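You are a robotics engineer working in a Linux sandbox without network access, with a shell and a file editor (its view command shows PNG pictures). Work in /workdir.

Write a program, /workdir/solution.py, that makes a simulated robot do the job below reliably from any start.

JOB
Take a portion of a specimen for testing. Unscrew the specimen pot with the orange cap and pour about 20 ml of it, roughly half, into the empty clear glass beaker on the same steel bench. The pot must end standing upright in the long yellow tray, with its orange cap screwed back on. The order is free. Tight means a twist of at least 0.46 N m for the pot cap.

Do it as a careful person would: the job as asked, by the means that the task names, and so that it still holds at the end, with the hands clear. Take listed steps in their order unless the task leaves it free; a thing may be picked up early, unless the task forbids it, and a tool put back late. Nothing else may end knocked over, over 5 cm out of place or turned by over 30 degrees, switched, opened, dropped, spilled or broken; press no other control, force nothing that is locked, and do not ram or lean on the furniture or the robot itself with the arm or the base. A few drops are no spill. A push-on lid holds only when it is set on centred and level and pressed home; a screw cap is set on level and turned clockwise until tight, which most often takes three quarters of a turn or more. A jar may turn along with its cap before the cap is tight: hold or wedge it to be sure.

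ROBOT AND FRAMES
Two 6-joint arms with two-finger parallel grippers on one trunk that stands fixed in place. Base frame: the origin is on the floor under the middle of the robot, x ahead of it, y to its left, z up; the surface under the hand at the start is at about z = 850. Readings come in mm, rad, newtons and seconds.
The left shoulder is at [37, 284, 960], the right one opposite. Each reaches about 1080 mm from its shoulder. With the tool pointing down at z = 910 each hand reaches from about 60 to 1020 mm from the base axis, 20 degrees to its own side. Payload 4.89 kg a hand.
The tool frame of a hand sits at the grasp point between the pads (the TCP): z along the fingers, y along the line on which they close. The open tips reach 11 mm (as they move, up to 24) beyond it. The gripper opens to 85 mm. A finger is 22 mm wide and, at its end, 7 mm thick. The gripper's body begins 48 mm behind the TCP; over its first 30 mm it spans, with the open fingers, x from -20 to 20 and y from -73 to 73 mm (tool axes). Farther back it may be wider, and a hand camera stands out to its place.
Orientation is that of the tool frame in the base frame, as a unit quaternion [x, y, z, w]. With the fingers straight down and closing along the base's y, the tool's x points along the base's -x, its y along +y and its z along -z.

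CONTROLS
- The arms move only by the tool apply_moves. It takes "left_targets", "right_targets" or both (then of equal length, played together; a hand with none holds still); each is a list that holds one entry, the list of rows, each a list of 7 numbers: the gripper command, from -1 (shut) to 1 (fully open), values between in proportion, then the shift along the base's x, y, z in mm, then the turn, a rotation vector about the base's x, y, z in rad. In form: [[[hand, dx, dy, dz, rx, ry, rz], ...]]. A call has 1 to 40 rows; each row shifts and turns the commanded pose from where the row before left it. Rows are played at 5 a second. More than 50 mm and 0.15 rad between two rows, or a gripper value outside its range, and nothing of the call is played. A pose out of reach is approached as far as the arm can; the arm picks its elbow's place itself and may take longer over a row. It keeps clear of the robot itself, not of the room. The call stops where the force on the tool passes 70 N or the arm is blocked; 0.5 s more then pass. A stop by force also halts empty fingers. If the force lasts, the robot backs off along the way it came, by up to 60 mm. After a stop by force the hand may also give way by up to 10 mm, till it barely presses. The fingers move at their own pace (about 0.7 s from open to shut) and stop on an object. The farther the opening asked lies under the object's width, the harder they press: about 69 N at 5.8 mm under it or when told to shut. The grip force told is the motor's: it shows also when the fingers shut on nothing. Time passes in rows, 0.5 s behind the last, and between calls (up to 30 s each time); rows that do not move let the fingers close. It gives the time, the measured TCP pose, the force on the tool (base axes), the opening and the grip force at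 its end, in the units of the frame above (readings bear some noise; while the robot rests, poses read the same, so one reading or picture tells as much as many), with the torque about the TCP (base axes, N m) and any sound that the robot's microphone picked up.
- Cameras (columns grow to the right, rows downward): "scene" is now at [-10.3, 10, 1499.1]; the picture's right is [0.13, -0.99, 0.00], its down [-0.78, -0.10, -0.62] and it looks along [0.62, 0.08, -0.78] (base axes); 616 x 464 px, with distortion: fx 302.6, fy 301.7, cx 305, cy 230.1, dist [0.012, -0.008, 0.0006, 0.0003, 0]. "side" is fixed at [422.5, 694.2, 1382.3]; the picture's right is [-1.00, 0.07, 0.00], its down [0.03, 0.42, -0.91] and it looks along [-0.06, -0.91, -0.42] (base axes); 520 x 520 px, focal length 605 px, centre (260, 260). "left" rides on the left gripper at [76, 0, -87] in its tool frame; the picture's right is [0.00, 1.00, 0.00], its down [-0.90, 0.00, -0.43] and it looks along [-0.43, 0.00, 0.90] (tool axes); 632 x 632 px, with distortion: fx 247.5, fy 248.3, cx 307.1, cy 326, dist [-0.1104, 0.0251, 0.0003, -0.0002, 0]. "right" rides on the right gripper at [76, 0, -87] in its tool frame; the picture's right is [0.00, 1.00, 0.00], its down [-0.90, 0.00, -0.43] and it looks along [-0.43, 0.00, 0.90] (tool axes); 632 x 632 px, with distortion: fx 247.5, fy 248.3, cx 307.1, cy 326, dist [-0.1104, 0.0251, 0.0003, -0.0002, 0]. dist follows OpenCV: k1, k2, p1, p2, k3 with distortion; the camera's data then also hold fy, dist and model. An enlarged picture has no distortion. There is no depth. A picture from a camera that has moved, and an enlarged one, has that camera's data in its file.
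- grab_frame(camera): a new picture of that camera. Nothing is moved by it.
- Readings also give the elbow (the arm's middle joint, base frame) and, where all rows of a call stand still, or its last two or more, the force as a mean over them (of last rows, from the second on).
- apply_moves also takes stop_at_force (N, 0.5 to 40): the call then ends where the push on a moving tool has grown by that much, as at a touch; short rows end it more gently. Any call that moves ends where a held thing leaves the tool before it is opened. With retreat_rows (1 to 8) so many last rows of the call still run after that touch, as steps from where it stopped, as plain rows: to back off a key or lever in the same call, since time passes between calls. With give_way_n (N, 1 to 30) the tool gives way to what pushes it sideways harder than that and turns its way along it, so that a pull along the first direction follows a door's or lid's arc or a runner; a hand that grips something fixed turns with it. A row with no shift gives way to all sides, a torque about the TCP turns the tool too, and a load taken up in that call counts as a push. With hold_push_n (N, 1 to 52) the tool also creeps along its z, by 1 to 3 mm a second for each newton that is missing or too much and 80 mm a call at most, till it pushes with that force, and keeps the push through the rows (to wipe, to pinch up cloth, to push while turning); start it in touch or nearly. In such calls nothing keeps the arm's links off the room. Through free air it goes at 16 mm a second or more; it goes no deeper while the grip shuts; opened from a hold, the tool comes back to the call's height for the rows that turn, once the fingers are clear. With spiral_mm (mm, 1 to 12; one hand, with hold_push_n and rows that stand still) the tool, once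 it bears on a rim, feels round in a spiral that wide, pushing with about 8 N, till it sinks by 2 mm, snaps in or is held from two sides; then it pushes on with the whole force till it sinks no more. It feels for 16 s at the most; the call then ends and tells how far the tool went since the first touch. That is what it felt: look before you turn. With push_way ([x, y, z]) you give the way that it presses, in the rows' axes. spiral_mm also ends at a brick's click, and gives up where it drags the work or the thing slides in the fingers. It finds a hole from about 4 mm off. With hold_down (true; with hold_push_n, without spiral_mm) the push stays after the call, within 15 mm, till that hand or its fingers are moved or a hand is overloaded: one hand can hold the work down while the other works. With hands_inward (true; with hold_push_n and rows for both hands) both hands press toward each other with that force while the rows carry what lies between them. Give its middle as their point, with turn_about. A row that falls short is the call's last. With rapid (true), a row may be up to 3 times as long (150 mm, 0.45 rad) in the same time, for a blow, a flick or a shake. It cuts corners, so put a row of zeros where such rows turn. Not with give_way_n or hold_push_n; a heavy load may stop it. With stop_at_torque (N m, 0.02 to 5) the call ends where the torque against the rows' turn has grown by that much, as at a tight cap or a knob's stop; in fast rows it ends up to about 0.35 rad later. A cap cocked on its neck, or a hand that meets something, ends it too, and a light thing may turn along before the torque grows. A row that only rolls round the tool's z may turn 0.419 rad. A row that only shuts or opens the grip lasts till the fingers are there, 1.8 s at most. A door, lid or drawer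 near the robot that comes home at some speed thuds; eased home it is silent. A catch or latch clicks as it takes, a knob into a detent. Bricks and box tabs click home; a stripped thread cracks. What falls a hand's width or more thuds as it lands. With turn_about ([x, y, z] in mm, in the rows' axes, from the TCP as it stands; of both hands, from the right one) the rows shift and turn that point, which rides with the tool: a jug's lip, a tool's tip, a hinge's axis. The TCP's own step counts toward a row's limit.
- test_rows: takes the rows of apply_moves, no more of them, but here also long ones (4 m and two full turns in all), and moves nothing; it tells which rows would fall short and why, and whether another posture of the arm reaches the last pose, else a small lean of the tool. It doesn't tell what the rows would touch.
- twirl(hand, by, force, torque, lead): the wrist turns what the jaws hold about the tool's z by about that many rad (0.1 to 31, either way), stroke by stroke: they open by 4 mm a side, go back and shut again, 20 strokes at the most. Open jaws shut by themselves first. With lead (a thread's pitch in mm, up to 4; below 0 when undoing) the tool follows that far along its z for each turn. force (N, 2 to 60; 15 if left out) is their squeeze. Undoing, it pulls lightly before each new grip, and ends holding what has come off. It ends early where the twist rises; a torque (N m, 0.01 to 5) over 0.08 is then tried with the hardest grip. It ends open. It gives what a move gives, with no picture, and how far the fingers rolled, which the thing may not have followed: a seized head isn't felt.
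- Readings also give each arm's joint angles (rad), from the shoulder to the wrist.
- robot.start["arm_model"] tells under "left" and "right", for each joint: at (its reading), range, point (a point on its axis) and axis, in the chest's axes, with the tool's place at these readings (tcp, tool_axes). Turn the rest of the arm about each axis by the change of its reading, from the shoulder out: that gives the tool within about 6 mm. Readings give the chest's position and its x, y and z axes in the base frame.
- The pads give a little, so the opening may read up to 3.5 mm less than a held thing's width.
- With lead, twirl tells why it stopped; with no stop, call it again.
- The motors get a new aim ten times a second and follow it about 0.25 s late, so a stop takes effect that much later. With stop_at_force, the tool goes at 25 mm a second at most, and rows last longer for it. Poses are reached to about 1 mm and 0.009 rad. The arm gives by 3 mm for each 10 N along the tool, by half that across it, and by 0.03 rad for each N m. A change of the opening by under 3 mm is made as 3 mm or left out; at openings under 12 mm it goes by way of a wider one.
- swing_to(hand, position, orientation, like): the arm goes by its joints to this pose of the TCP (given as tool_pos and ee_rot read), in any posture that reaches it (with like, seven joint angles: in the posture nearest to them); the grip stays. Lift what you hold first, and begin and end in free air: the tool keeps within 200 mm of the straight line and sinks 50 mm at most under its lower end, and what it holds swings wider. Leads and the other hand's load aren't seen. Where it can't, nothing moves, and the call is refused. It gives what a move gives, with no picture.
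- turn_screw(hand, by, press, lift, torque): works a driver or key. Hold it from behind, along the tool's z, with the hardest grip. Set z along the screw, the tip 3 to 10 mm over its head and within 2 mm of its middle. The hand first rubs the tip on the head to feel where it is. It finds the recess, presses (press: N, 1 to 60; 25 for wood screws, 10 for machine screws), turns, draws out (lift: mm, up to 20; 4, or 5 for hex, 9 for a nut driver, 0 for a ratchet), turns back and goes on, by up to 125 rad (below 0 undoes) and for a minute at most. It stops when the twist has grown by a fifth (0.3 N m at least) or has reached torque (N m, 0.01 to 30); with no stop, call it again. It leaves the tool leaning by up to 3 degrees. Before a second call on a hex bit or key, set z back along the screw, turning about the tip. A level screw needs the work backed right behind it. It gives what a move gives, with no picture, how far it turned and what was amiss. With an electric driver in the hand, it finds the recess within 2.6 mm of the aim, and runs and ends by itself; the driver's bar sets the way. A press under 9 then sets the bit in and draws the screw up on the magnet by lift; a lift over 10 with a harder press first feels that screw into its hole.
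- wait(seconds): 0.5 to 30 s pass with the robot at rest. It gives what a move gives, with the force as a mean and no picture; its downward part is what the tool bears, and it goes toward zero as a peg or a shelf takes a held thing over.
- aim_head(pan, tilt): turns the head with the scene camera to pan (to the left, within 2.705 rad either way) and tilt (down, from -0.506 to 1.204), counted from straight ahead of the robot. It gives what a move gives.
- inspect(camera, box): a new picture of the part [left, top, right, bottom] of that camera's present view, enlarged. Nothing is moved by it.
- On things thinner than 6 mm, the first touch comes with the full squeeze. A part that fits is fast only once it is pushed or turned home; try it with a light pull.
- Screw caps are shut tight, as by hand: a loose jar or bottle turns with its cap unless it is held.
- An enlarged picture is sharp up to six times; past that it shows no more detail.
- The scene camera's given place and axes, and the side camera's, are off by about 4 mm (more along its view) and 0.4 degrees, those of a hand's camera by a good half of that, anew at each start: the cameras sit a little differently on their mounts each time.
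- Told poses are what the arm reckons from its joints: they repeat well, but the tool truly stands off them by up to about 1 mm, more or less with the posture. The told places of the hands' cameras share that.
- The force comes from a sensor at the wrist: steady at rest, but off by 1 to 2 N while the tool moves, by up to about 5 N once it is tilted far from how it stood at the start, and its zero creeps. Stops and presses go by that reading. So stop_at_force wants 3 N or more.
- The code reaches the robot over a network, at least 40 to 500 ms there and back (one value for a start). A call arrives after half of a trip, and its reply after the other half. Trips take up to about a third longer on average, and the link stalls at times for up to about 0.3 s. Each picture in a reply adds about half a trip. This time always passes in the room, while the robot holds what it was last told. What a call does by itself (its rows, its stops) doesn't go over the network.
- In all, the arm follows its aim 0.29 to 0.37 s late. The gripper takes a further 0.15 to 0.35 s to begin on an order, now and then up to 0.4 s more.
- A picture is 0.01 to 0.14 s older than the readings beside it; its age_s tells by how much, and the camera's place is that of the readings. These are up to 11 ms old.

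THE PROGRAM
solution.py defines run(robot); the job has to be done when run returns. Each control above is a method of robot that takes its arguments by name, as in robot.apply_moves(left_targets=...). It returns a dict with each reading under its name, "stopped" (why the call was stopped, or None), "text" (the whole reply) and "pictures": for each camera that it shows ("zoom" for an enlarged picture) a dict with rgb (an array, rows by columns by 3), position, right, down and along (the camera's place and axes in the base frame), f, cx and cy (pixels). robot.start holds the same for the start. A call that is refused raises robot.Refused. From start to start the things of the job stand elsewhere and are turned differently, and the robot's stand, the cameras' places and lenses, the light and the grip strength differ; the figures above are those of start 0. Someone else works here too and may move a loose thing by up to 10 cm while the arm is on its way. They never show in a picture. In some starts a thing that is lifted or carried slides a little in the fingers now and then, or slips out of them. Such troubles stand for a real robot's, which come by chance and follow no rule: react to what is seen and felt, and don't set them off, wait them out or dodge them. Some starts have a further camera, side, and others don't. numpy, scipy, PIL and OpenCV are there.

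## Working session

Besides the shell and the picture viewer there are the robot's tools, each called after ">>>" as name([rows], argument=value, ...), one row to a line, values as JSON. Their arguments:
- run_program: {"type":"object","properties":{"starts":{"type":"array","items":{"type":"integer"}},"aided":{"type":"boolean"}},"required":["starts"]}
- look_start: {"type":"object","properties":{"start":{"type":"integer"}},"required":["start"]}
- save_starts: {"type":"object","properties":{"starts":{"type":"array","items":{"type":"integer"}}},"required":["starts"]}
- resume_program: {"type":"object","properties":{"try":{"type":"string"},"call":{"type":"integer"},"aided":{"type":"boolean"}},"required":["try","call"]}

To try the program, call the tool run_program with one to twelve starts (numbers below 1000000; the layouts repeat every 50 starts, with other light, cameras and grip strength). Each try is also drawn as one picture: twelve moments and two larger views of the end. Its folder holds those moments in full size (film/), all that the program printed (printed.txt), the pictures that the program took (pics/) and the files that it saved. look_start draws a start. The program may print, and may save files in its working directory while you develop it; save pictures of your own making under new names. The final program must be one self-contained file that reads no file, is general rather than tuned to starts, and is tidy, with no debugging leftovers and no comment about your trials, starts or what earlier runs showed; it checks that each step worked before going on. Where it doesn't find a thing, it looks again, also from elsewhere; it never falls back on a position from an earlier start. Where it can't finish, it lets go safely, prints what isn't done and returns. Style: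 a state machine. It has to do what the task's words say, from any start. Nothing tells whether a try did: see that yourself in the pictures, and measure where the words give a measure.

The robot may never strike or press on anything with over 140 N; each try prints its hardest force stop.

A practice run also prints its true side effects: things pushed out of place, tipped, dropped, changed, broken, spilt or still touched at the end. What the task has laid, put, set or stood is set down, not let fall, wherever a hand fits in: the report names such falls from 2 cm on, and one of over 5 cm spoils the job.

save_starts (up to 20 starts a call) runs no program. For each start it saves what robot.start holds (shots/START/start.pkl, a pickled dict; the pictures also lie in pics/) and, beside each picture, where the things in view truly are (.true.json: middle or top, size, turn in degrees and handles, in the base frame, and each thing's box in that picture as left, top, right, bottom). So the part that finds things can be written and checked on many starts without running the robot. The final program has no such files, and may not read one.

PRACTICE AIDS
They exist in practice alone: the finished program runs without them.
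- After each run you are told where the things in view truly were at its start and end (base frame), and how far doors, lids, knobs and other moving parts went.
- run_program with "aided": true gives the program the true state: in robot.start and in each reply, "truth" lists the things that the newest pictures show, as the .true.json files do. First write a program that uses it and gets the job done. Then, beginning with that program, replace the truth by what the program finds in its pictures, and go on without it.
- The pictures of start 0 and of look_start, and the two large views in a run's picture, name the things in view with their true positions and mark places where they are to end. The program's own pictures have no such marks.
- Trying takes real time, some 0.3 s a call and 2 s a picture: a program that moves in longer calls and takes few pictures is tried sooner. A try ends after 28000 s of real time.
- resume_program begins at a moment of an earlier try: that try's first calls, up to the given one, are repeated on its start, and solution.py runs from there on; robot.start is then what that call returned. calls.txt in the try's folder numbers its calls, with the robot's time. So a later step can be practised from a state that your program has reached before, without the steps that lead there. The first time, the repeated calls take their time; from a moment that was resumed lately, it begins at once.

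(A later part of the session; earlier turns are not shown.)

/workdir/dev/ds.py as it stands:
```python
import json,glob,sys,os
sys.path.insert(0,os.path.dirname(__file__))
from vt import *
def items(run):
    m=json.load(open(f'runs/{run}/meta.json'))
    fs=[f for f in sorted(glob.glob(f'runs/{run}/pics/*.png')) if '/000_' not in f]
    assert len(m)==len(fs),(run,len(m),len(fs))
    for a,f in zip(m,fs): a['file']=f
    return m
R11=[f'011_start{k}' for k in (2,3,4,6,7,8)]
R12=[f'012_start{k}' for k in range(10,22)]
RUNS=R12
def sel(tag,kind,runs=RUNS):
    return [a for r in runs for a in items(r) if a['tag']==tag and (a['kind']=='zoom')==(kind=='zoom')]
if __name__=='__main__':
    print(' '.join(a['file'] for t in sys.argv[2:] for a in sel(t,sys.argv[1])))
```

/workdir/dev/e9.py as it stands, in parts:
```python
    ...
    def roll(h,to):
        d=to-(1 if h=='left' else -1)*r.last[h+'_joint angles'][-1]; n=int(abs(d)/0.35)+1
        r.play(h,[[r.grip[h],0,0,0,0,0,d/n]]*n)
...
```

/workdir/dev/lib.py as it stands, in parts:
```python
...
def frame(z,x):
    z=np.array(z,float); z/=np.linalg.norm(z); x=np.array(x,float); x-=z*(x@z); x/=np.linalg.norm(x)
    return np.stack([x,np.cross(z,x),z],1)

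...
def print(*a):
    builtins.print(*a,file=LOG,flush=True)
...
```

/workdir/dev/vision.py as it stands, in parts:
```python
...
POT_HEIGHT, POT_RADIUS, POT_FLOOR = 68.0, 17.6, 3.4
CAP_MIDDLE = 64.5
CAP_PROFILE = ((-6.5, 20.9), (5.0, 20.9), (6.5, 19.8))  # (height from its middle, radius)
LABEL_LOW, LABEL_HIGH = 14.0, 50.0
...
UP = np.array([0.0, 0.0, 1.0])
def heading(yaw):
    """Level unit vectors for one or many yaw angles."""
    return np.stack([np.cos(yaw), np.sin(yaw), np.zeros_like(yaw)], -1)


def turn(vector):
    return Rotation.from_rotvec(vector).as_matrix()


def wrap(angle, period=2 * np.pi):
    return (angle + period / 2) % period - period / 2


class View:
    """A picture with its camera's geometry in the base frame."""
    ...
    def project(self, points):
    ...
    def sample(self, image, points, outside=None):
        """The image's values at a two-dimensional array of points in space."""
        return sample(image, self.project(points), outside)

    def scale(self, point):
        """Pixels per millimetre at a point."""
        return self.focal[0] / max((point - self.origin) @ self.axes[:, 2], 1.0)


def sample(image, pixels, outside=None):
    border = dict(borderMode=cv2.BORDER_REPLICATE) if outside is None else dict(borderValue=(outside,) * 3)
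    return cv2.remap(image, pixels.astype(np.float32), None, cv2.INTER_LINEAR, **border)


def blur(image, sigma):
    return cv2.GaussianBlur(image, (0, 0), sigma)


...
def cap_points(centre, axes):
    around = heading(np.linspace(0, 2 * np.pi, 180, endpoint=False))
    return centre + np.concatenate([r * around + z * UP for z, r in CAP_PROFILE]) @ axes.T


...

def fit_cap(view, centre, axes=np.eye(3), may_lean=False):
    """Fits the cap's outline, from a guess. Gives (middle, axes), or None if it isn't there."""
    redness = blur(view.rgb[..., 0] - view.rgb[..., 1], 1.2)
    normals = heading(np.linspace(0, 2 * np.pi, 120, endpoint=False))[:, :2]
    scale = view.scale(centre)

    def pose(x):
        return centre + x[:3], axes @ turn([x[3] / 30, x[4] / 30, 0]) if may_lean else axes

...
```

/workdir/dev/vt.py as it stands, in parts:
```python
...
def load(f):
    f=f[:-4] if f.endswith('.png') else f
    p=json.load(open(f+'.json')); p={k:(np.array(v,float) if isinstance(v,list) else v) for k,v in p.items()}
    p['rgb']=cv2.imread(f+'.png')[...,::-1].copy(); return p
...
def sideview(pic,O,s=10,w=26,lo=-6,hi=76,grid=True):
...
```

```bash
cd /workdir && cat >> dev/vision.py <<'E'


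# ---------------------------------------------------------------- the pot in the holding hand

class LabelTracker:
    """Follows the pot in the fingers by the print on its label. Works in the hand's frame."""

    def __init__(self, view, foot, axes):
        """The pot stands at foot with these axes: z up its length, x out through the label."""
        self.middle = foot + axes[:, 2] * POT_HEIGHT / 2
        self.axes = axes
        self.state = np.zeros(5)  # shift along x, y, z (mm), lean about y and spin about z (degrees)
        self.prints = {step: self._unwrap(self._grey(view, step), view, self.state, step)
                       for step in (0.6, 0.25)}

    def _pose(self, state):
        axes = self.axes @ turn([0, np.radians(state[3]), 0])
        return self.middle + self.axes @ state[:3] - axes[:, 2] * POT_HEIGHT / 2, axes

    def _grey(self, view, step):
        return blur(np.log(view.rgb.mean(2) + 15), 0.8 * step * view.scale(self.middle))

    def _unwrap(self, grey, view, state, step, margin=0):
        foot, axes = self._pose(state)
        along = np.arange(-margin, int(26 / step) + margin) * step - 13
        heights = np.arange(-margin, int((LABEL_HIGH - LABEL_LOW - 4) / step) + margin) * step + LABEL_LOW + 2
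        around = POT_RADIUS * heading(along / POT_RADIUS + np.radians(state[4]))
        texture = view.sample(grey, foot + (around + heights[:, None, None] * UP) @ axes.T)
        return texture - blur(texture, 2.5 / step)

    def locate(self, view):
        """Gives the pot's (foot, axes), or None if its print isn't recognised."""
        step, margin = 0.6, 12
        grey = self._grey(view, step)
        guesses = []
        for shift in np.arange(-8, 8.1, 4):
            for lean in np.arange(-10, 10.1, 5):
                state = self.state + [shift, 0, 0, lean, 0]
                wide = self._unwrap(grey, view, state, step, margin)
                _, score, _, at = cv2.minMaxLoc(cv2.matchTemplate(wide, self.prints[step], cv2.TM_CCOEFF_NORMED))
                across, up = (np.array(at) - margin) * step
                guesses.append((score, state + [0, 0, up, 0, np.degrees(across / POT_RADIUS)]))
        state = max(guesses, key=lambda guess: guess[0])[1]
        for step, wanted in self.prints.items():
            grey = self._grey(view, step)
            wanted = wanted / np.linalg.norm(wanted)

            def misfit(x):
                seen = self._unwrap(grey, view, x, step)
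                return (seen / (np.linalg.norm(seen) + 1e-6) - wanted).ravel()

            for _ in range(8):
                slopes = np.stack([(misfit(state + d) - misfit(state - d)) / 0.2 for d in np.eye(5) * 0.1], 1)
                state = state - np.clip(np.linalg.lstsq(slopes, misfit(state), rcond=None)[0], -2, 2)
        self.info = 1 - np.sum(misfit(state) ** 2) / 2
        if self.info < 0.7:
            return None
        self.state = state
        return self._pose(state)
E
cat > dev/t_lab.py <<'E'
import sys,time; sys.path.insert(0,'dev')
from ds import *
import vision as V
from scipy.spatial.transform import Rotation as Rot
np.set_printoptions(precision=1,suppress=True)
MA=np.array([[0,1,0],[-0.9025,0,-0.4308],[-0.4308,0,0.9025]]).T
def toolview(f,e):
    v=V.View(load(f)); v.origin=np.array([75.8,0,-87.2])-e; v.axes=MA; return v
for r in (R11+R12)[int(sys.argv[1]):int(sys.argv[2])]:
    it=[a for a in items(r) if a['kind']=='zoom']
    g=[a for a in it if a['tag']=='gauge']
    if not g: continue
    es=[]
    for a in g[:3]:
        v=V.View(load(a['file'])); h=a['cam']; p=np.array(a['read'][h+'_tool_pos']); Rm=Rot.from_quat(a['read'][h+'_ee_rot']).as_matrix()
        c=min([np.array(t['centre']) for t in a['truth'] if t['name']=='pot cap'],key=lambda c:np.linalg.norm(c-p))
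        o=V.fit_cap(v,c)
        es.append(Rm.T@(o[0]-c) if o else np.full(3,np.nan)); print('  e',es[-1],'%.2f'%V.fit_cap.info[0],end='')
    e=np.nanmean(es,0); print(' ',r)
    for a in it:
        if not a['tag'].startswith('pot'): continue
        h=a['cam']; p=np.array(a['read'][h+'_tool_pos']); Rm=Rot.from_quat(a['read'][h+'_ee_rot']).as_matrix()
        t=min([t for t in a['truth'] if t['name']=='specimen pot'],key=lambda t:np.linalg.norm(t['centre']-p))
        tc=Rm.T@(t['centre']-p); v=toolview(a['file'],e)
        if a['tag']=='potref':
            ax=np.array([[0,0,-1],[0,-1,0],[-1,0,0.]]).T; T=V.LabelTracker(v,tc-34*ax[:,2],ax); continue
        t0=time.time(); o=T.locate(v)
        if o is None: print('   FAIL',a['tag'],T.info); continue
        print('   %-8s'%a['tag'],T.state,'c err',o[0]+34*o[1][:,2]-tc,'tilt %.1f true %d'%(np.degrees(np.arccos((Rm@o[1][:,2])[2])),t['tilt']),'%.2f %.1fs'%(T.info,time.time()-t0))
E
python3 dev/t_lab.py 0 18
```

```text
  e [-3.1 -0.1 12.8] 0.86  e [nan nan nan] 0.88  e [-3.8  0.  16.9] 0.91  011_start2
   pot33    [-0.2  0.1  0.2  0.4 -0.3] c err [-0.7  0.5  0. ] tilt 32.6 true 33 0.71 0.2s
   FAIL pottop 0.6123156
   potback  [-0.3  0.1  0.2  0.1 -0. ] c err [-0.5  0.3  0.6] tilt 0.4 true 0 0.99 0.2s
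  e [-0.5  2.9  6.1] 0.84  e [nan nan nan] 0.93  e [-0.7  3.3  8.3] 0.82  011_start3
   FAIL pot33 0.6724119
   FAIL pottop 0.28466868
   potback  [-0.1  0.   0.1  0.1  0.2] c err [-0.1  1.1  0.3] tilt 0.2 true 1 0.98 0.2s
  e [-3.3  0.4 15.9] 0.68  e [nan nan nan] 0.90  e [-2.7 -0.6 10.7] 0.83  011_start4
   pot33    [-0.1  0.1  0.1  0.1 -0.1] c err [0.3 0.5 0.9] tilt 32.9 true 33 0.83 0.2s
   pottop   [ 0.1 -0.1 -0.1  0.2  0.5] c err [-0.3  0.2  0.6] tilt 63.6 true 64 0.73 0.2s
   potback  [-0.3  0.1  0.3  0.1  0. ] c err [0.1 0.2 0.5] tilt 0.6 true 1 0.94 0.2s
  e [-2.3  0.6 12. ] 0.72  e [nan nan nan] 0.89  e [-2.2  0.6 10.6] 0.83  011_start6
   FAIL pot33 0.6699805
   pottop   [-0.1  0.   0.1  0.1  0. ] c err [-0.4  0.3 -0.5] tilt 66.2 true 66 0.70 0.2s
   potback  [1.9 0.1 0.1 2.9 2. ] c err [ 0.5 -0.4  0.2] tilt 3.0 true 4 0.89 0.2s
  e [-0.8 -1.6 12.3] 0.96  e [nan nan nan] 0.94  e [-1.6 -0.7 18.1] 0.79  011_start7
   FAIL pot33 0.67865515
   FAIL pottop 0.61571914
   potback  [ 5.9  0.2  2.  10.1  0.6] c err [0.8 0.1 1.6] tilt 9.9 true 10 0.83 0.2s
  e [-2.1 -0.7 12.6] 0.72  e [nan nan nan] 0.91  e [-1.9 -0.1  7.8] 0.92  011_start8
   FAIL pot33 0.62690556
   FAIL pottop 0.68658316
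   potback  [-0.3  0.1  0.3  0.2 -0.2] c err [0.6 0.6 1.3] tilt 0.1 true 0 0.99 0.2s
  e [ 0.3 -1.7 10.4] 0.88  e [nan nan nan] 0.92  e [-0.9 -0.4 14.4] 0.77  012_start10
   FAIL pot33 0.65269464
   FAIL pot42 0.68498456Traceback (most recent call last):
  File "/workdir/dev/t_lab.py", line 22, in <module>
    h=a['cam']; p=np.array(a['read'][h+'_tool_pos']); Rm=Rot.from_quat(a['read'][h+'_ee_rot']).as_matrix()
                           ~~~~~~~~~^^^^^^^^^^^^^^^
KeyError: 'scene_tool_pos'
```

```bash
cd /workdir && python3 - <<'E'
s=open('dev/vision.py').read()
a=s.index("def fit_cap("); b=s.index("# ---------------------------------------------------------------- the pot in the holding hand")
s=s[:a]+'''def outline_weights(pixels, count):
    """Points spread evenly round the pixels' convex hull, as blends of them, with outward normals."""
    corners = cv2.convexHull(pixels.astype(np.float32), returnPoints=False)[:, 0]
    sides = pixels[np.roll(corners, -1)] - pixels[corners]
    lengths = np.linalg.norm(sides, axis=1) + 1e-9
    ends = np.cumsum(lengths)
    places = (np.arange(count) + 0.5) * ends[-1] / count
    side = np.searchsorted(ends, places)
    weights = np.zeros((count, len(pixels)))
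    weights[np.arange(count), corners[side]] = (ends[side] - places) / lengths[side]
    weights[np.arange(count), np.roll(corners, -1)[side]] = 1 - weights.sum(1)
    normals = (sides / lengths[:, None])[side] @ [[0, -1], [1, 0]]
    return weights, normals * np.sign(np.sum(normals * (weights @ pixels - pixels.mean(0)), 1))[:, None]


def fit_cap(view, centre, axes=np.eye(3), may_lean=False):
    """Fits the cap's outline, from a guess. Gives (middle, axes), or None if it isn't there."""
    redness = blur(view.rgb[..., 0] - view.rgb[..., 1], 1.2)
    scale = view.scale(centre)

    def pose(x):
        return centre + x[:3], axes @ turn([x[3] / 30, x[4] / 30, 0]) if may_lean else axes

    x = np.zeros(5)
    for reach in (7.0, 4.0, 2.0, 1.0, 1.0):
        pixels = view.project(cap_points(*pose(x)))
        weights, normals = outline_weights(pixels, 160)
        steps = np.linspace(-reach, reach, 81) * scale
        profile = sample(redness, (weights @ pixels)[:, None] + steps[:, None] * normals[:, None])
        fall = (profile[:, :-6] - profile[:, 6:]) * (profile[:, :-6] > 0.5 * np.median(profile[:, 0]))
        edges = weights @ pixels + steps[3 + np.argmax(fall, 1), None] * normals
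        clear = fall.max(1) > 0.3 * np.median(fall.max(1))

        def misfit(y):
            gaps = np.sum((weights @ view.project(cap_points(*pose(y))) - edges) * normals, 1) / scale
            return np.r_[gaps[clear], 0.01 * y]

        x = least_squares(misfit, x, loss="cauchy", f_scale=reach / 8, max_nfev=15).x
    agreeing = np.sum(np.abs(misfit(x)[:-5]) < 0.4) / len(normals)
    inside = view.sample(redness, 0.7 * cap_points(*pose(x))[None] + 0.3 * pose(x)[0])
    fit_cap.info = (agreeing, np.median(inside)); fit_cap.dbg = (edges, weights @ pixels)
    return pose(x) if agreeing > 0.55 and np.median(inside) > 45 else None


'''+s[b:]
open('dev/vision.py','w').write(s)
s=open('dev/t_lab.py').read()
s=s.replace("if not a['tag'].startswith('pot'): continue","if not a['tag'].startswith('pot') or a['cam']=='scene': continue")
s=s.replace("        t0=time.time(); o=T.locate(v)","        t0=time.time(); o=T.locate(v); ims.append(np.vstack([T.prints[0.25],T._unwrap(T._grey(v,0.25),v,T.state,0.25)]))")
s=s.replace("for r in (R11","ims=[]\nfor r in (R11")
s+="\nim=np.hstack(ims[:16]); cv2.imwrite('view/a.png',np.clip(128+im/im.std()*45,0,255).astype(np.uint8))\n"
s=s.replace("es.append(","d=load(a['file'])['rgb'][...,::-1].copy(); [cv2.circle(d,(int(x),int(y)),1,c,-1) for P,c in zip(V.fit_cap.dbg,((0,255,0),(255,0,0))) for x,y in P]; caps.append(d[380:]); es.append(").replace("ims=[]","ims=[]; caps=[]")
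s+="cv2.imwrite('view/b.png',np.vstack([np.hstack([c[:250,:600] for c in caps[k:k+3]]) for k in (0,3,6)]))\n"
open('dev/t_lab.py','w').write(s)
E
python3 dev/t_lab.py 0 6 | grep " e "
```

```text
  e [-3.2  0.2 14.7] 0.56  e [nan nan nan] 0.49  e [-3.8  0.2 17.8] 0.69  011_start2
  e [-0.5  3.3  8. ] 0.61  e [nan nan nan] 0.46  e [-0.9  3.7 10.9] 0.72  011_start3
  e [-3.   0.6 17. ] 0.68  e [nan nan nan] 0.47  e [-3.1 -0.1 14.4] 0.66  011_start4
  e [-2.1  0.7 11.8] 0.66  e [nan nan nan] 0.48  e [-2.4  1.  12.8] 0.68  011_start6
  e [-0.5 -1.7 11.1] 0.69  e [nan nan nan] 0.39  e [-1.6 -0.6 18.1] 0.87  011_start7
  e [-1.8 -0.7 12.3] 0.71  e [nan nan nan] 0.48  e [-1.4 -0.1  6.7] 0.62  011_start8
```

View /workdir/view/a.png

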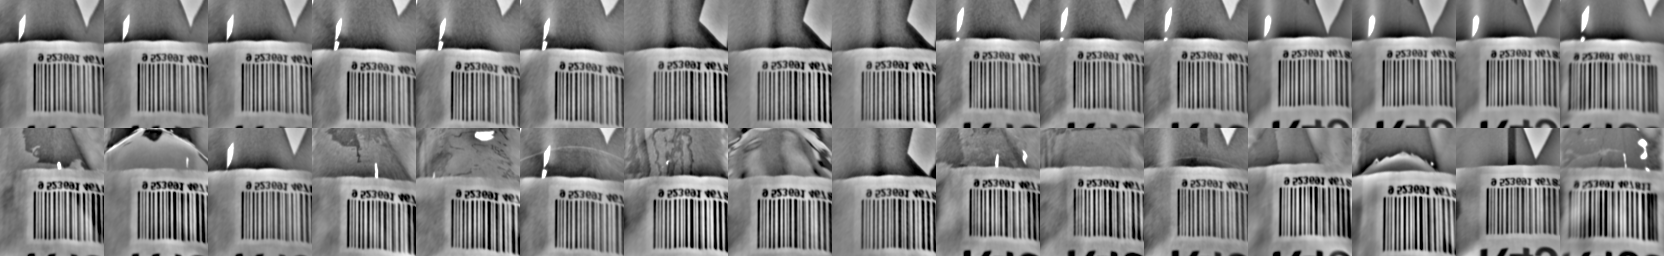

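View /workdir/view/b.png

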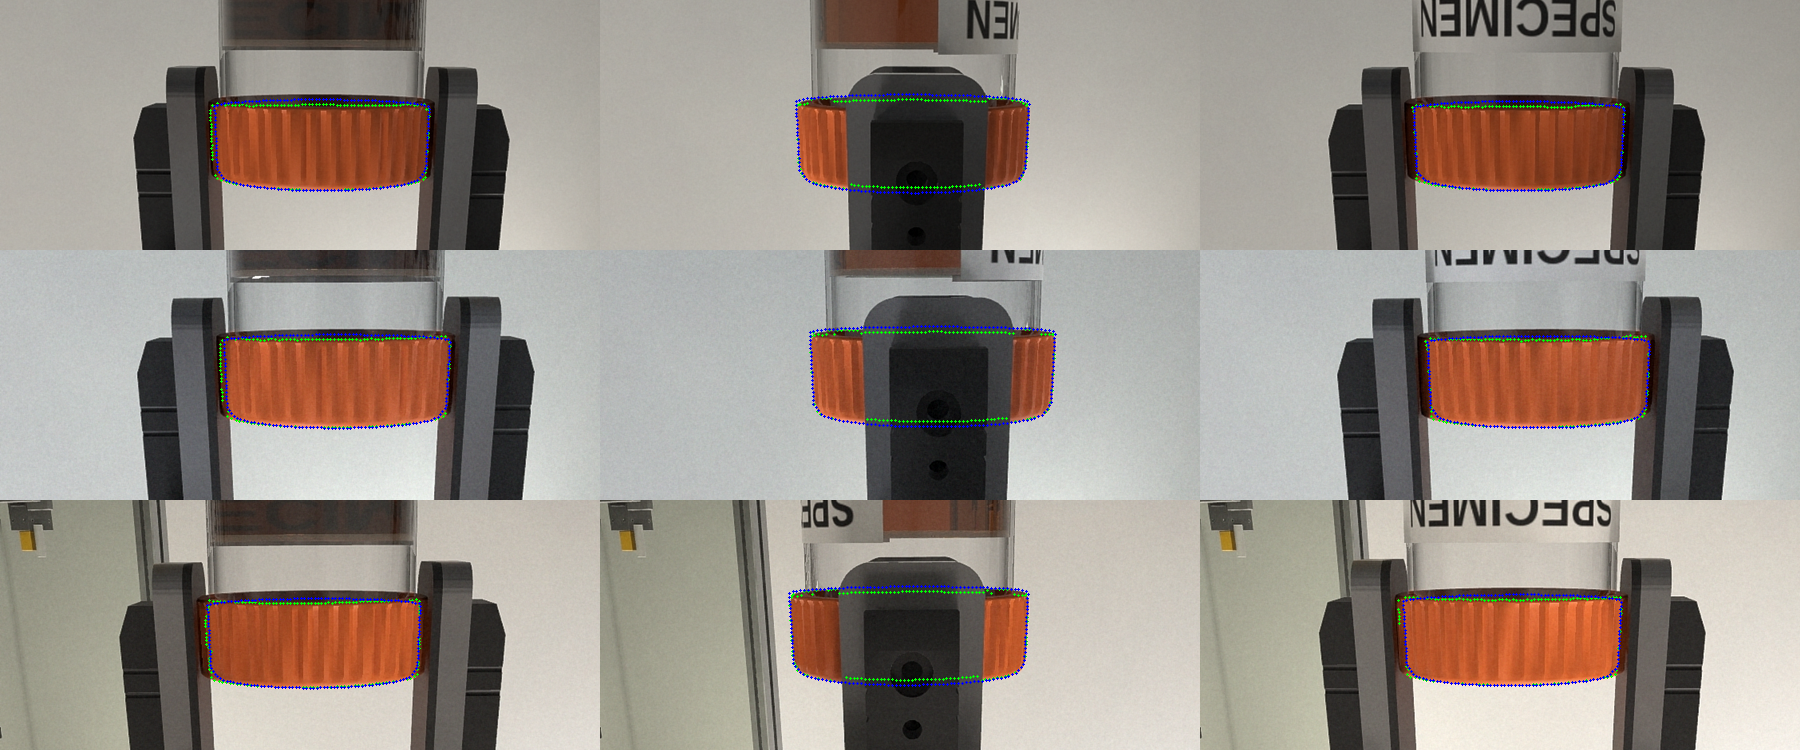

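```bash
cd /workdir && python3 - <<'E'
s=open('dev/vision.py').read()
s=s.replace("fit_cap.dbg = (edges, weights @ pixels)","fit_cap.dbg = (edges, weights @ pixels); fit_cap.raw = pose(x)")
open('dev/vision.py','w').write(s)
s=open('dev/t_lab.py').read()
s=s.replace("for a in g[:3]:","for a in g[1:2]:").replace("o=V.fit_cap(v,c)","V.fit_cap(v,c); o=V.fit_cap.raw")
s=s[:s.index("cv2.imwrite('view/b.png'")]
open('dev/t_lab.py','w').write(s)
E
python3 dev/t_lab.py 0 18 | cut -c1-110 | awk '{printf "%s\n",$0}' | sed 's/  */ /g'
```

```text
 e [-1.6 -0.8 1.9] 0.49 011_start2
 pot33 [-0. -0. 0. -0. -0.] c err [-0.5 0.6 -0.1] tilt 33.0 true 33 0.90 0.2s
 pottop [-0.1 -0. 0. -0. 0.1] c err [-0.1 0.1 0.5] tilt 63.6 true 64 0.88 0.2s
 potback [-0.1 0. 0. -0. 0.1] c err [-0.3 0.4 0.4] tilt 0.4 true 0 1.00 0.2s
 e [ 1.5 2.3 -5.1] 0.46 011_start3
 pot33 [-0. 0. 0.1 0.1 0. ] c err [0.3 0.3 0.9] tilt 32.8 true 33 0.90 0.2s
 pottop [ 0. 0. -0. 0.1 0.1] c err [0.1 0.5 1.1] tilt 67.6 true 68 0.85 0.2s
 potback [-0.1 0. 0. 0. 0.2] c err [-0. 1. 0.3] tilt 0.2 true 1 1.00 0.2s
 e [-0.9 0.1 -1.2] 0.47 011_start4
 pot33 [-0.1 -0. 0.1 0. 0. ] c err [0.4 0.5 0.8] tilt 33.0 true 33 0.96 0.2s
 pottop [-0. -0. 0. 0. 0.2] c err [-0.4 0.1 0.7] tilt 63.7 true 64 0.92 0.2s
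 potback [-0.1 0. 0. 0. 0.2] c err [0.3 0.3 0.3] tilt 0.6 true 1 1.00 0.2s
 e [ 0.5 0.6 -2.6] 0.48 011_start6
 pot33 [-0. -0. 0. -0. 0.] c err [ 0.2 -0. -0.2] tilt 33.3 true 33 0.93 0.2s
 pottop [-0. 0. -0. -0. 0.1] c err [-0.3 0.3 -0.6] tilt 66.2 true 66 0.91 0.2s
 potback [2. 0. 0.5 3.1 1.8] c err [ 0.2 -0.4 0.1] tilt 3.2 true 4 0.98 0.2s
 e [ 0.8 -1.8 1.8] 0.39 011_start7
 pot33 [1.2 0.1 0.2 2.7 0.2] c err [ 0.5 -0.5 0.4] tilt 30.2 true 31 0.89 0.2s
 pottop [ 3.8 0.3 2.3 7.7 -0.1] c err [-0.3 -0.3 1. ] tilt 60.1 true 61 0.89 0.2s
 potback [ 6.6 0.4 2.5 10.6 -0.3] c err [ 0.4 -0.1 0.8] tilt 10.3 true 10 0.92 0.2s
 e [-0.2 -0.4 -3. ] 0.48 011_start8
 pot33 [-0.1 0. 0.1 0. -0. ] c err [0.4 0.3 0.6] tilt 32.7 true 33 0.92 0.2s
 pottop [-0.1 0. 0.1 0. 0. ] c err [0.3 0.3 1. ] tilt 64.0 true 64 0.89 0.2s
 potback [-0. -0. 0. 0. -0.] c err [0.9 0.7 1.1] tilt 0.3 true 0 1.00 0.2s
 e [ 2.1 -1.7 -1. ] 0.47 012_start10
 pot33 [ 0. 0. -0. 0. 0.] c err [ 0.1 -0.4 0.3] tilt 32.8 true 33 0.92 0.2s
 pot42 [-0.1 0. 0.1 0.1 0. ] c err [0.1 0.3 0.3] tilt 41.9 true 42 0.91 0.2s
 pottop [-0.1 0.1 0.2 0.8 -0.2] c err [ 0.7 -0.8 -0.6] tilt 40.9 true 42 0.86 0.2s
 potback [-0.1 0. 0.1 0.1 0.1] c err [ 0. -0.3 0. ] tilt 0.5 true 1 1.00 0.2s
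 e [ 4.4 -0.4 -4.6] 0.41 012_start11
 pot33 [-0. 0. 0. 0. 0.] c err [ 0.2 0.4 -0.2] tilt 32.9 true 33 0.95 0.2s
 pot42 [-0. 0. 0. 0. 0.] c err [-0. 1. -0.6] tilt 41.8 true 42 0.92 0.2s
 pottop [-0.1 0. 0. 0. 0.1] c err [-0.3 0.6 -0.9] tilt 71.0 true 71 0.90 0.2s
 potback [-0.1 0. 0.1 0. 0.2] c err [0. 0.6 0.1] tilt 0.1 true 1 1.00 0.2s
 e [ 1.9 0.1 -3.6] 0.47 012_start12
 pot33 [3.9 0.1 0.2 5.3 1.6] c err [-1. -0.6 0. ] tilt 27.6 true 28 0.89 0.2s
 pot42 [4. 0.1 0.1 5.2 1.7] c err [-0.3 -0.2 -0.2] tilt 36.6 true 36 0.89 0.2s
 pottop [3.9 0.1 0.1 5.3 1.6] c err [-0.7 -0.7 -0.2] tilt 36.9 true 37 0.89 0.2s
 potback [5.7 0.1 0.3 7. 1.9] c err [-0.1 -0.4 0.1] tilt 6.6 true 7 0.92 0.2s
 e [ 3.4 0.2 -3.6] 0.39 012_start13
 pot33 [-0. -0. -0. -0. 0.1] c err [ 0.8 -0.8 0.2] tilt 33.0 true 33 0.92 0.2s
 pot42 [-0. 0. 0. 0. 0.] c err [ 0.8 -0.5 0.4] tilt 42.1 true 42 0.92 0.2s
 pottop [-0.1 0. 0.1 0. 0.1] c err [ 0.6 -0.7 0.2] tilt 42.1 true 42 0.92 0.2s
 potback [-0.1 -0. 0. 0. 0.2] c err [ 0.6 1. -1. ] tilt 0.2 true 0 1.00 0.2s
 e [-1.1 -0.7 -4.1] 0.46 012_start14
 pot33 [-0. 0. 0. 0.1 -0.1] c err [-0.6 -1.2 0.5] tilt 33.0 true 34 0.88 0.2s
 pot42 [-0. 0. 0.1 0.1 -0. ] c err [-1.2 -1.5 -0.2] tilt 41.7 true 42 0.86 0.2s
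 pottop [-0.1 0. 0.1 0.2 -0. ] c err [-1.4 -0.8 -0.1] tilt 41.7 true 42 0.86 0.2s
 potback [1.7 0.1 1. 3.2 1.2] c err [-0.4 -0.6 0.6] tilt 3.1 true 2 0.97 0.2s
 e [-1. -0.8 -2.8] 0.51 012_start16
 pot33 [-0. 0. 0. 0.1 -0. ] c err [-0. 0.5 -0.6] tilt 33.2 true 33 0.90 0.2s
 pot42 [-0.1 0. 0.1 0.1 -0.1] c err [-0.4 0.1 -0.5] tilt 42.2 true 42 0.92 0.2s
 pottop [-0.1 0. 0.1 0.1 -0.1] c err [-0.5 0.4 -0.5] tilt 41.7 true 42 0.92 0.2s
 potback [ 0.9 -0. 0.3 1.1 -7. ] c err [-0.8 0.5 -0.2] tilt 0.5 true 1 0.94 0.2s
 e [ 0.6 -0.8 -0.8] 0.45 012_start17
 pot33 [-0.1 0. 0.2 0.1 -0. ] c err [0.3 0.6 0.5] tilt 32.8 true 33 0.94 0.2s
 pot42 [-0.1 0. 0.1 0.1 -0. ] c err [-0.1 0.7 0.5] tilt 42.0 true 42 0.93 0.2s
 pottop [-0.1 0. 0.1 0. 0. ] c err [-0.5 -0. -0.1] tilt 41.9 true 42 0.93 0.2s
 potback [-0.1 0. 0.1 0.1 0.1] c err [-0.3 -0.1 0.5] tilt 0.1 true 0 1.00 0.2s
 e [-1.4 -1.6 -2.5] 0.47 012_start18
 pot33 [-0.1 0. 0.2 0.1 -0. ] c err [-0.4 -0.7 0.5] tilt 33.3 true 34 0.93 0.2s
 pot42 [-0. -0. 0. 0. 0.1] c err [0.3 0.4 0.4] tilt 41.6 true 42 0.92 0.2s
 pottop [-0.1 0. 0.1 0. 0.1] c err [-0.4 0.1 0.8] tilt 70.5 true 71 0.91 0.2s
 potback [ 1.8 -0. 0.7 2.7 1. ] c err [-0.6 0. 0.1] tilt 2.8 true 2 0.99 0.2s
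 e [ 2.3 1. -0.3] 0.44 012_start19
 pot33 [-0. 0. -0. 0. -0.1] c err [-0.3 -1.1 -0.1] tilt 33.4 true 34 0.94 0.2s
 pot42 [-0. 0. 0. 0.1 -0.1] c err [-0.2 -0.9 0.2] tilt 41.5 true 42 0.92 0.2s
 pottop [-0.1 -0. 0. -0.2 0.2] c err [-0.4 -1.2 -0.5] tilt 41.9 true 42 0.90 0.2s
 potback [-0.2 0. 0.1 0. 0.1] c err [-0.1 -1.1 0.2] tilt 0.3 true 0 1.00 0.2s
 e [ 0.6 0.9 -3. ] 0.41 012_start20
 pot33 [-0.1 0. 0.1 0. 0. ] c err [-0.7 -0.2 -0.4] tilt 32.9 true 34 0.90 0.2s
 pot42 [-0.1 -0. 0.1 0. 0. ] c err [-0.1 0.1 -0.1] tilt 42.0 true 43 0.90 0.2s
 pottop [-0.1 0. 0.1 0. 0.1] c err [ 0. 0.3 -0.1] tilt 42.3 true 43 0.90 0.2s
 potback [-0.1 0. 0.1 0. 0.1] c err [-0.4 -0. -0.7] tilt 0.9 true 0 1.00 0.2s
 e [ 3. -1.2 -0.6] 0.42 012_start21
 pot33 [-0.1 0. 0.1 0. 0. ] c err [-0. -0.2 -0.6] tilt 32.4 true 33 0.96 0.2s
 pot42 [-0.1 0. 0. 0. 0. ] c err [ 0. 0. -0.] tilt 42.2 true 42 0.94 0.2s
 pottop [-0.1 0. 0.1 0.1 -0.1] c err [-0. -0.4 -0.3] tilt 71.3 true 71 0.92 0.2s
 potback [-0.1 0. 0.1 0. 0.1] c err [-0.3 0.4 -0.5] tilt 0.4 true 0 1.00 0.2s
```

View /workdir/view/a.png

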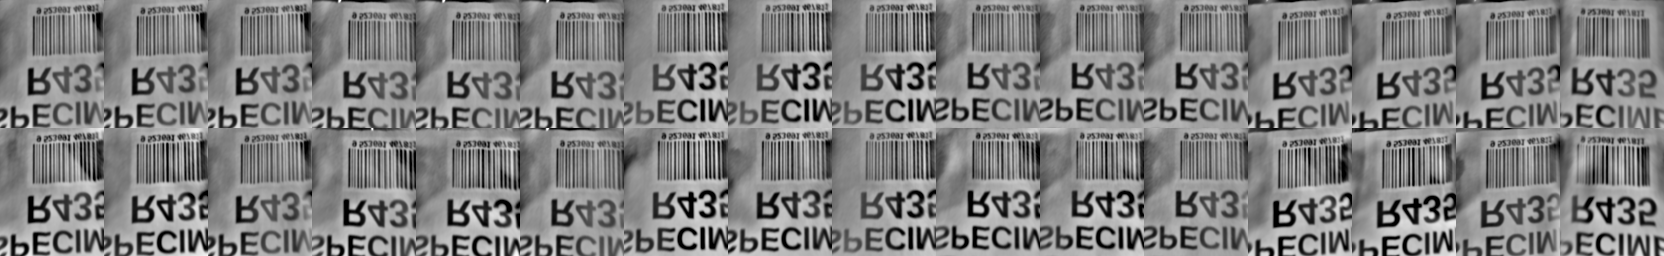

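```bash
cd /workdir && cat >> dev/vision.py <<'E'


# ---------------------------------------------------------------- the liquid

def near_wall(view, image, foot, radius, spread, heights):
    """The side of an upright cylinder that faces the camera, unrolled, and its columns' bearings."""
    towards = view.origin - foot
    bearings = np.arctan2(towards[1], towards[0]) + np.radians(np.arange(-spread, spread + 1, 2.0))
    return view.sample(image, foot + radius * heading(bearings) + heights[:, None, None] * UP), bearings


def steepest_fall(values, heights, span):
    """The height at which a column of values falls most over 2 * span samples, and by how much."""
    fall = np.convolve(values, np.r_[-np.ones(span), 0, np.ones(span)] / span, "valid")
    return heights[span + np.argmax(fall)], fall.max()


def label_bearing(looks):
    """The label's bearing, from (view, foot, yaw) of the pot turned by these yaws, at yaw 0; or None."""
    blues, bearings = [], []
    for view, foot, yaw in looks:
        wall, seen = near_wall(view, view.rgb[..., 2], foot, POT_RADIUS, 58, np.arange(16, 23, 0.25))
        blues.append(np.log(np.percentile(wall, 80, axis=0) + 10))
        bearings.append(seen - yaw)
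    blues, bearings = np.concatenate(blues), np.concatenate(bearings)
    dark, light = np.percentile(blues, [15, 88])
    if light - dark < 0.4:
        return None
    paper = np.where(blues > (dark + light) / 2, 1, -1)
    candidates = np.radians(np.arange(0, 360, 2.0))
    scores = np.where(np.abs(wrap(bearings - candidates[:, None])) < np.radians(70), 1, -1) @ paper
    return float(np.angle(np.exp(1j * candidates[scores == scores.max()]).sum()))


def liquid_level(view, foot):
    """The liquid's height in the upright, capped pot, measured from the cap's lower edge; or None."""
    edge = CAP_MIDDLE + CAP_PROFILE[0][0]
    heights = np.arange(edge - 6, edge + 6, 0.1)
    wall, _ = near_wall(view, view.rgb[..., 1] - view.rgb[..., 0], foot, CAP_PROFILE[0][1], 64, heights)
    seen_edge, contrast = steepest_fall(wall.mean(1), heights, 6)
    if contrast < 15:
        return None
    foot = foot + (seen_edge - edge) * UP
    heights = np.arange(8, edge - 0.5, 0.1)
    brownness = np.log(view.rgb[..., 0] + 10) - 2 * np.log(view.rgb[..., 2] + 10)
    wall, _ = near_wall(view, brownness, foot, POT_RADIUS - 1, 40, heights)
    level, contrast = steepest_fall(np.median(wall, 1), heights, 15)
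    liquid_level.info = (seen_edge - edge, contrast)
    if contrast < 0.4:
        return None
    eye, distance = view.origin[2] - foot[2], np.linalg.norm((view.origin - foot)[:2])
    if level < eye:  # Seen from above, the liquid's outline is its far edge.
        level = eye + (level - eye) * (distance + POT_RADIUS - 3) / (distance - POT_RADIUS + 3)
    return float(level)


POT_SLICES = np.arange(POT_FLOOR + 0.05, POT_HEIGHT, 0.1)
POT_BORE = np.where(POT_SLICES < 58, 15.85 + 0.021 * (POT_SLICES - POT_FLOOR), 16.4)
LIP_HEAD = 0.8  # The liquid comes to rest this far above the lip.


def volume_at(level):
    """Millilitres in the upright pot."""
    return np.pi * np.sum(POT_BORE[POT_SLICES < level] ** 2) * 1e-4


def level_for(volume):
    return np.interp(volume, np.cumsum(np.pi * POT_BORE ** 2) * 1e-4, POT_SLICES)


def tilt_for(volume):
    """The tilt at which the open pot keeps just that many millilitres."""
    tilts = np.radians(np.arange(88, 20, -0.25))[:, None]
    shore = POT_BORE[-1] - ((POT_HEIGHT - POT_SLICES) * np.cos(tilts) + LIP_HEAD) / np.sin(tilts)
    chord = np.clip(shore / POT_BORE, -1, 1)
    kept = np.sum(POT_BORE ** 2 * (np.arccos(chord) - chord * np.sqrt(1 - chord ** 2)), 1) * 1e-4
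    return float(np.interp(volume, kept, tilts[:, 0]))
E
cat > dev/t_lev.py <<'E'
import sys,time,re; sys.path.insert(0,'dev')
from ds import *
import vision as V
from scipy.spatial.transform import Rotation as Rot
np.set_printoptions(precision=1,suppress=True)
for r in (R11+R12):
    g=sel('gauge','zoom',[r])
    if not g: continue
    L=[]
    for a in g:
        v=V.View(load(a['file'])); t=min([t for t in a['truth'] if t['name']=='specimen pot'],key=lambda t:-t['centre'][2])
        L.append((v,np.array(t['centre'])-[0,0,34],np.radians(t['yaw'])))
    b=V.label_bearing([L[0],L[2]]); b2=V.label_bearing(L[3:5])
    l0=V.liquid_level(*L[0][:2]); i0=V.liquid_level.info
    # after: the view in which the label is farthest behind
    k=max(range(3,len(L)),key=lambda k:abs(V.wrap(L[k][2]-np.pi/2-np.arctan2(*(L[k][0].origin-L[k][1])[1::-1]))))
    off=np.degrees(V.wrap(L[k][2]-np.pi/2-np.arctan2(*(L[k][0].origin-L[k][1])[1::-1])))
    l1=V.liquid_level(*L[k][:2]); i1=V.liquid_level.info
    top=[l for l in open(f'runs/{r}/log.txt') if l.startswith(('TOP','holder'))]
    print(r,'bearing %.0f %s'%(np.degrees(b),b2 and round(np.degrees(b2))),'l0 %.1f'%l0,np.array(i0),'off %d'%off,l1 and 'l1 %.1f poured %.1f  equiv tilt %.1f'%(l1,V.volume_at(l0)-V.volume_at(l1),np.degrees(V.tilt_for(V.volume_at(l1)))),np.array(i1),top[0].strip()[-9:],re.search('tilt.*\\)',top[1]).group(0))
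E
python3 dev/t_lev.py
```

```text
011_start2 bearing -89 None l0 49.7 [1.7 1. ] off 84 l1 37.9 poured 10.3  equiv tilt 63.1 [0.9 1.2] 4.  897.] tilt 64 (hand 63.6)
011_start3 bearing -89 None l0 49.6 [-0.5  0.8] off 84 l1 12.1 poured 31.8  equiv tilt 81.2 [0.1 2. ] 50. 897.] tilt 68 (hand 67.7)
011_start4 bearing -91 None l0 49.6 [1.2 0.9] off 85 l1 37.0 poured 11.0  equiv tilt 63.8 [0.3 1.1] 10. 897.] tilt 64 (hand 63.7)
011_start6 bearing -89 None l0 49.4 [0.8 0.9] off 86 l1 33.2 poured 14.1  equiv tilt 66.5 [1.1 1.1] 80. 897.] tilt 66 (hand 66.2)
011_start7 bearing -89 None l0 50.0 [-0.2  0.8] off 87 l1 42.4 poured 6.7  equiv tilt 59.1 [-1.6  1. ] 1.  897.] tilt 61 (hand 67.8)
011_start8 bearing -89 -82 l0 49.6 [0.4 0.8] off -71 l1 12.8 poured 31.2  equiv tilt 80.6 [0.7 1.9] 81. 897.] tilt 64 (hand 64.1)
012_start10 bearing -89 -78 l0 49.7 [-1.3  0.9] off -162 l1 46.3 poured 3.0  equiv tilt 54.8 [-1.7  0.9] variant 3 tilt 42 (hand 41.7)
012_start11 bearing -91 -80 l0 49.7 [-3.5  0.8] off -162 l1 46.7 poured 2.7  equiv tilt 54.3 [-3.2  0.9] variant 0 tilt 71 (hand 71.0)
012_start12 bearing -89 -82 l0 49.7 [-1.3  0.9] off -160 l1 45.1 poured 4.1  equiv tilt 56.2 [-0.9  0.9] variant 2 tilt 37 (hand 42.2)
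012_start13 bearing -89 -82 l0 49.7 [-2.5  0.7] off -161 l1 45.8 poured 3.5  equiv tilt 55.4 [-2.3  0.8] variant 2 tilt 42 (hand 42.2)
012_start14 bearing -89 -80 l0 49.5 [0.7 0.8] off -161 l1 44.7 poured 4.2  equiv tilt 56.7 [1.4 0.8] variant 3 tilt 42 (hand 41.9)
012_start16 bearing -89 -80 l0 49.1 [1.2 0.9] off 164 l1 45.2 poured 3.4  equiv tilt 56.1 [1.9 0.8] variant 1 tilt 42 (hand 41.9)
012_start17 bearing -91 -78 l0 49.6 [-0.1  0.8] off -160 l1 46.2 poured 3.0  equiv tilt 54.9 [-0.7  0.7] variant 2 tilt 42 (hand 42.0)
012_start18 bearing -93 -76 l0 49.3 [1.8 1.1] off -158 l1 45.1 poured 3.7  equiv tilt 56.2 [2.  0.9] variant 0 tilt 71 (hand 70.5)
012_start19 bearing -89 -84 l0 49.7 [-1.7  0.8] off -161 l1 46.1 poured 3.2  equiv tilt 55.0 [-1.7  0.7] variant 3 tilt 42 (hand 41.8)
012_start20 bearing -87 -88 l0 49.7 [-0.1  0.8] off -162 l1 45.4 poured 3.8  equiv tilt 55.9 [0.  0.8] variant 3 tilt 43 (hand 42.3)
012_start21 bearing -91 -78 l0 49.8 [-3.2  0.8] off -159 l1 46.0 poured 3.4  equiv tilt 55.1 [-3.3  0.7] variant 0 tilt 71 (hand 71.4)
```

```bash
cd /workdir && cat > dev/g2.py <<'E'
import sys; sys.path.insert(0,'dev')
from ds import *
rows=[[],[]]
for r in R12:
    for k,a in enumerate(sel('gauge','zoom',[r])[3:]):
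        p=load(a['file']); t=[t for t in a['truth'] if t['name']=='specimen pot' and t['centre'][2]>1000][0]
        rows[k].append(sideview(p,np.array(t['centre'],float)-[0,0,34],s=4,w=22))
cv2.imwrite('view/a.png',np.vstack([np.hstack(r) for r in rows]))
E
python3 dev/g2.py
```

```text
(no output)
```

View /workdir/view/a.png

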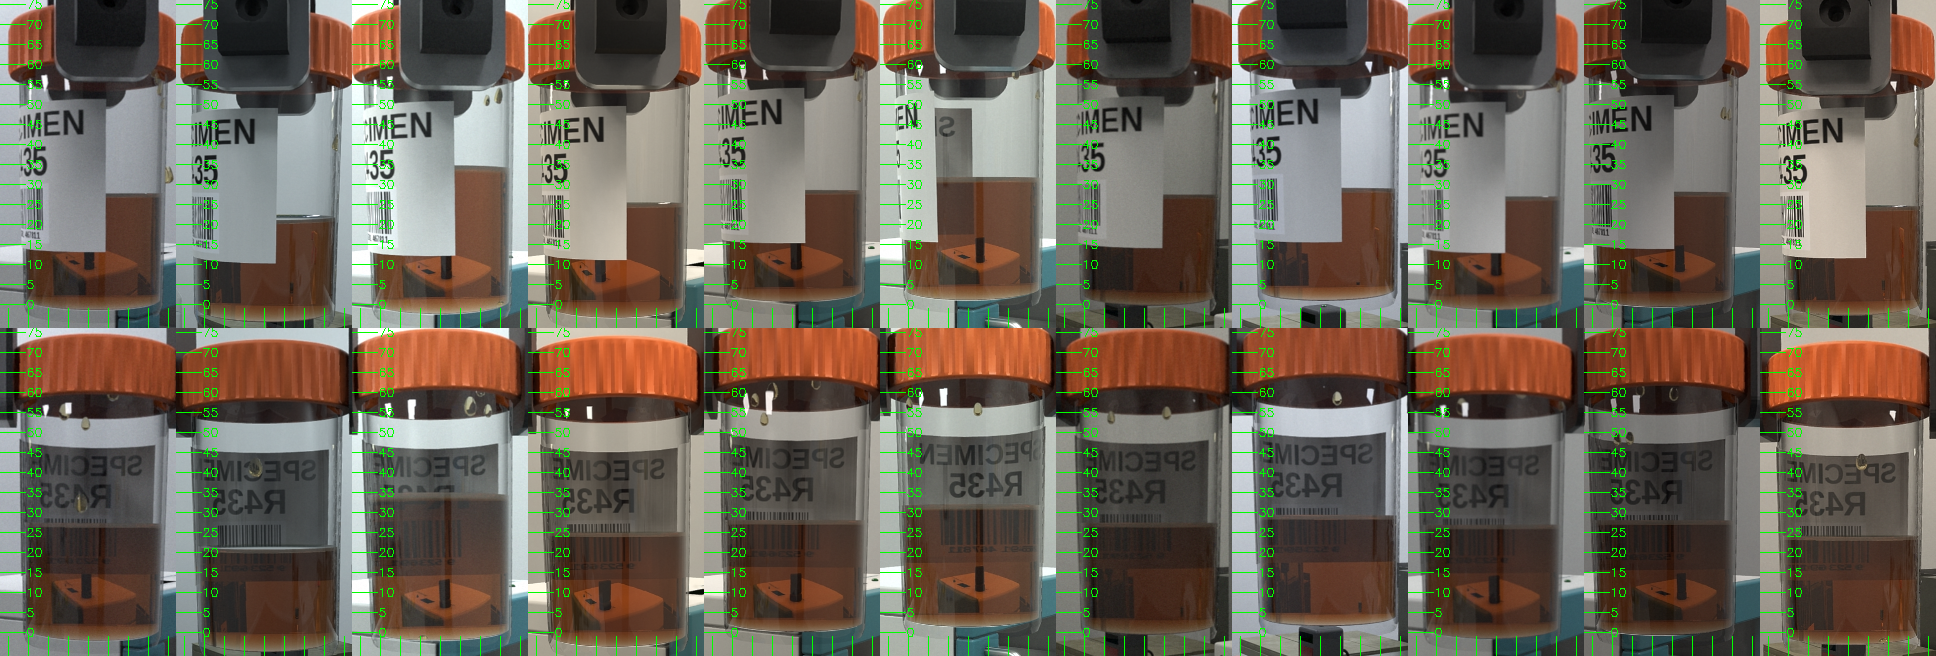

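```bash
cd /workdir && python3 - <<'E'
s=open('dev/vision.py').read()
s=s.replace('''def liquid_level(view, foot):
    """The liquid's height in the upright, capped pot, measured from the cap's lower edge; or None."""''','''def liquid_level(view, foot, label):
    """The liquid's height in the upright, capped pot whose label has that bearing; or None."""''')
s=s.replace('''    brownness = np.log(view.rgb[..., 0] + 10) - 2 * np.log(view.rgb[..., 2] + 10)
    wall, _ = near_wall(view, brownness, foot, POT_RADIUS - 1, 40, heights)
    level, contrast = steepest_fall(np.median(wall, 1), heights, 15)
''','''    brownness = np.log(view.rgb[..., 0] + 10) - 1.3 * np.log(view.rgb[..., 2] + 10)
    wall, bearings = near_wall(view, brownness, foot, POT_RADIUS - 1, 50, heights)
    bare = np.argsort(np.cos(bearings - label))[:16]
    level, contrast = steepest_fall(np.median(wall[:, bare], 1), heights, 20)
''').replace("    if contrast < 0.4:\n","    if contrast < 0.25:\n")
open('dev/vision.py','w').write(s)
s=open('dev/t_lev.py').read()
s=s.replace("l0=V.liquid_level(*L[0][:2])","l0=V.liquid_level(*L[1][:2],L[1][2]-np.pi/2)").replace("l1=V.liquid_level(*L[k][:2])","l1=V.liquid_level(*L[k][:2],L[k][2]-np.pi/2)")
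s=s.replace("    off=np","    k=3 if r in R12 else k\n    off=np")
s=s.replace("'bearing %.0f %s'%(np.degrees(b),b2 and round(np.degrees(b2))),","")
open('dev/t_lev.py','w').write(s)
E
python3 dev/t_lev.py
```

```text
011_start2 l0 48.8 [2.1 0.7] off 84 l1 37.3 poured 10.1  equiv tilt 63.6 [0.9 0.8] 4.  897.] tilt 64 (hand 63.6)
011_start3 l0 47.8 [-0.6  0.6] off 84 l1 28.4 poured 16.8  equiv tilt 69.7 [0.1 0.8] 50. 897.] tilt 68 (hand 67.7)
011_start4 l0 48.8 [0.7 0.6] off 85 l1 37.0 poured 10.3  equiv tilt 63.8 [0.3 0.6] 10. 897.] tilt 64 (hand 63.7)
011_start6 l0 48.2 [0.4 0.6] off 86 l1 32.5 poured 13.6  equiv tilt 66.9 [1.1 0.7] 80. 897.] tilt 66 (hand 66.2)
011_start7 l0 48.4 [-0.3  0.6] off 87 l1 41.7 poured 5.9  equiv tilt 59.8 [-1.6  0.7] 1.  897.] tilt 61 (hand 67.8)
011_start8 l0 48.3 [0.  0.6] off -71 l1 36.7 poured 10.1  equiv tilt 64.0 [0.7 0.6] 81. 897.] tilt 64 (hand 64.1)
012_start10 l0 48.0 [-1.4  0.7] off -69 None [-1.4  0.7] variant 3 tilt 42 (hand 41.7)
012_start11 l0 47.6 [-3.6  0.6] off -70 None [-3.6  0.6] variant 0 tilt 71 (hand 71.0)
012_start12 l0 47.8 [-1.1  0.7] off -67 l1 34.7 poured 11.4  equiv tilt 65.4 [-1.5  0.7] variant 2 tilt 37 (hand 42.2)
012_start13 l0 47.7 [-2.6  0.5] off -70 l1 27.0 poured 17.8  equiv tilt 70.6 [-2.4  0.6] variant 2 tilt 42 (hand 42.2)
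012_start14 l0 48.1 [1.  0.6] off -70 None [1.  0.6] variant 3 tilt 42 (hand 41.9)
012_start16 l0 48.5 [0.9 0.6] off -103 None [0.9 0.6] variant 1 tilt 42 (hand 41.9)
012_start17 l0 48.5 [0.2 0.5] off -68 None [0.2 0.5] variant 2 tilt 42 (hand 42.0)
012_start18 l0 48.4 [1.3 0.6] off -67 None [1.3 0.6] variant 0 tilt 71 (hand 70.5)
012_start19 l0 48.6 [-1.7  0.6] off -69 l1 28.2 poured 17.6  equiv tilt 69.8 [-1.8  0.7] variant 3 tilt 42 (hand 41.8)
012_start20 l0 48.0 [-0.8  0.5] off -70 None [-0.8  0.5] variant 3 tilt 43 (hand 42.3)
012_start21 l0 48.6 [-3.3  0.5] off -69 None [-3.3  0.5] variant 0 tilt 71 (hand 71.4)
```

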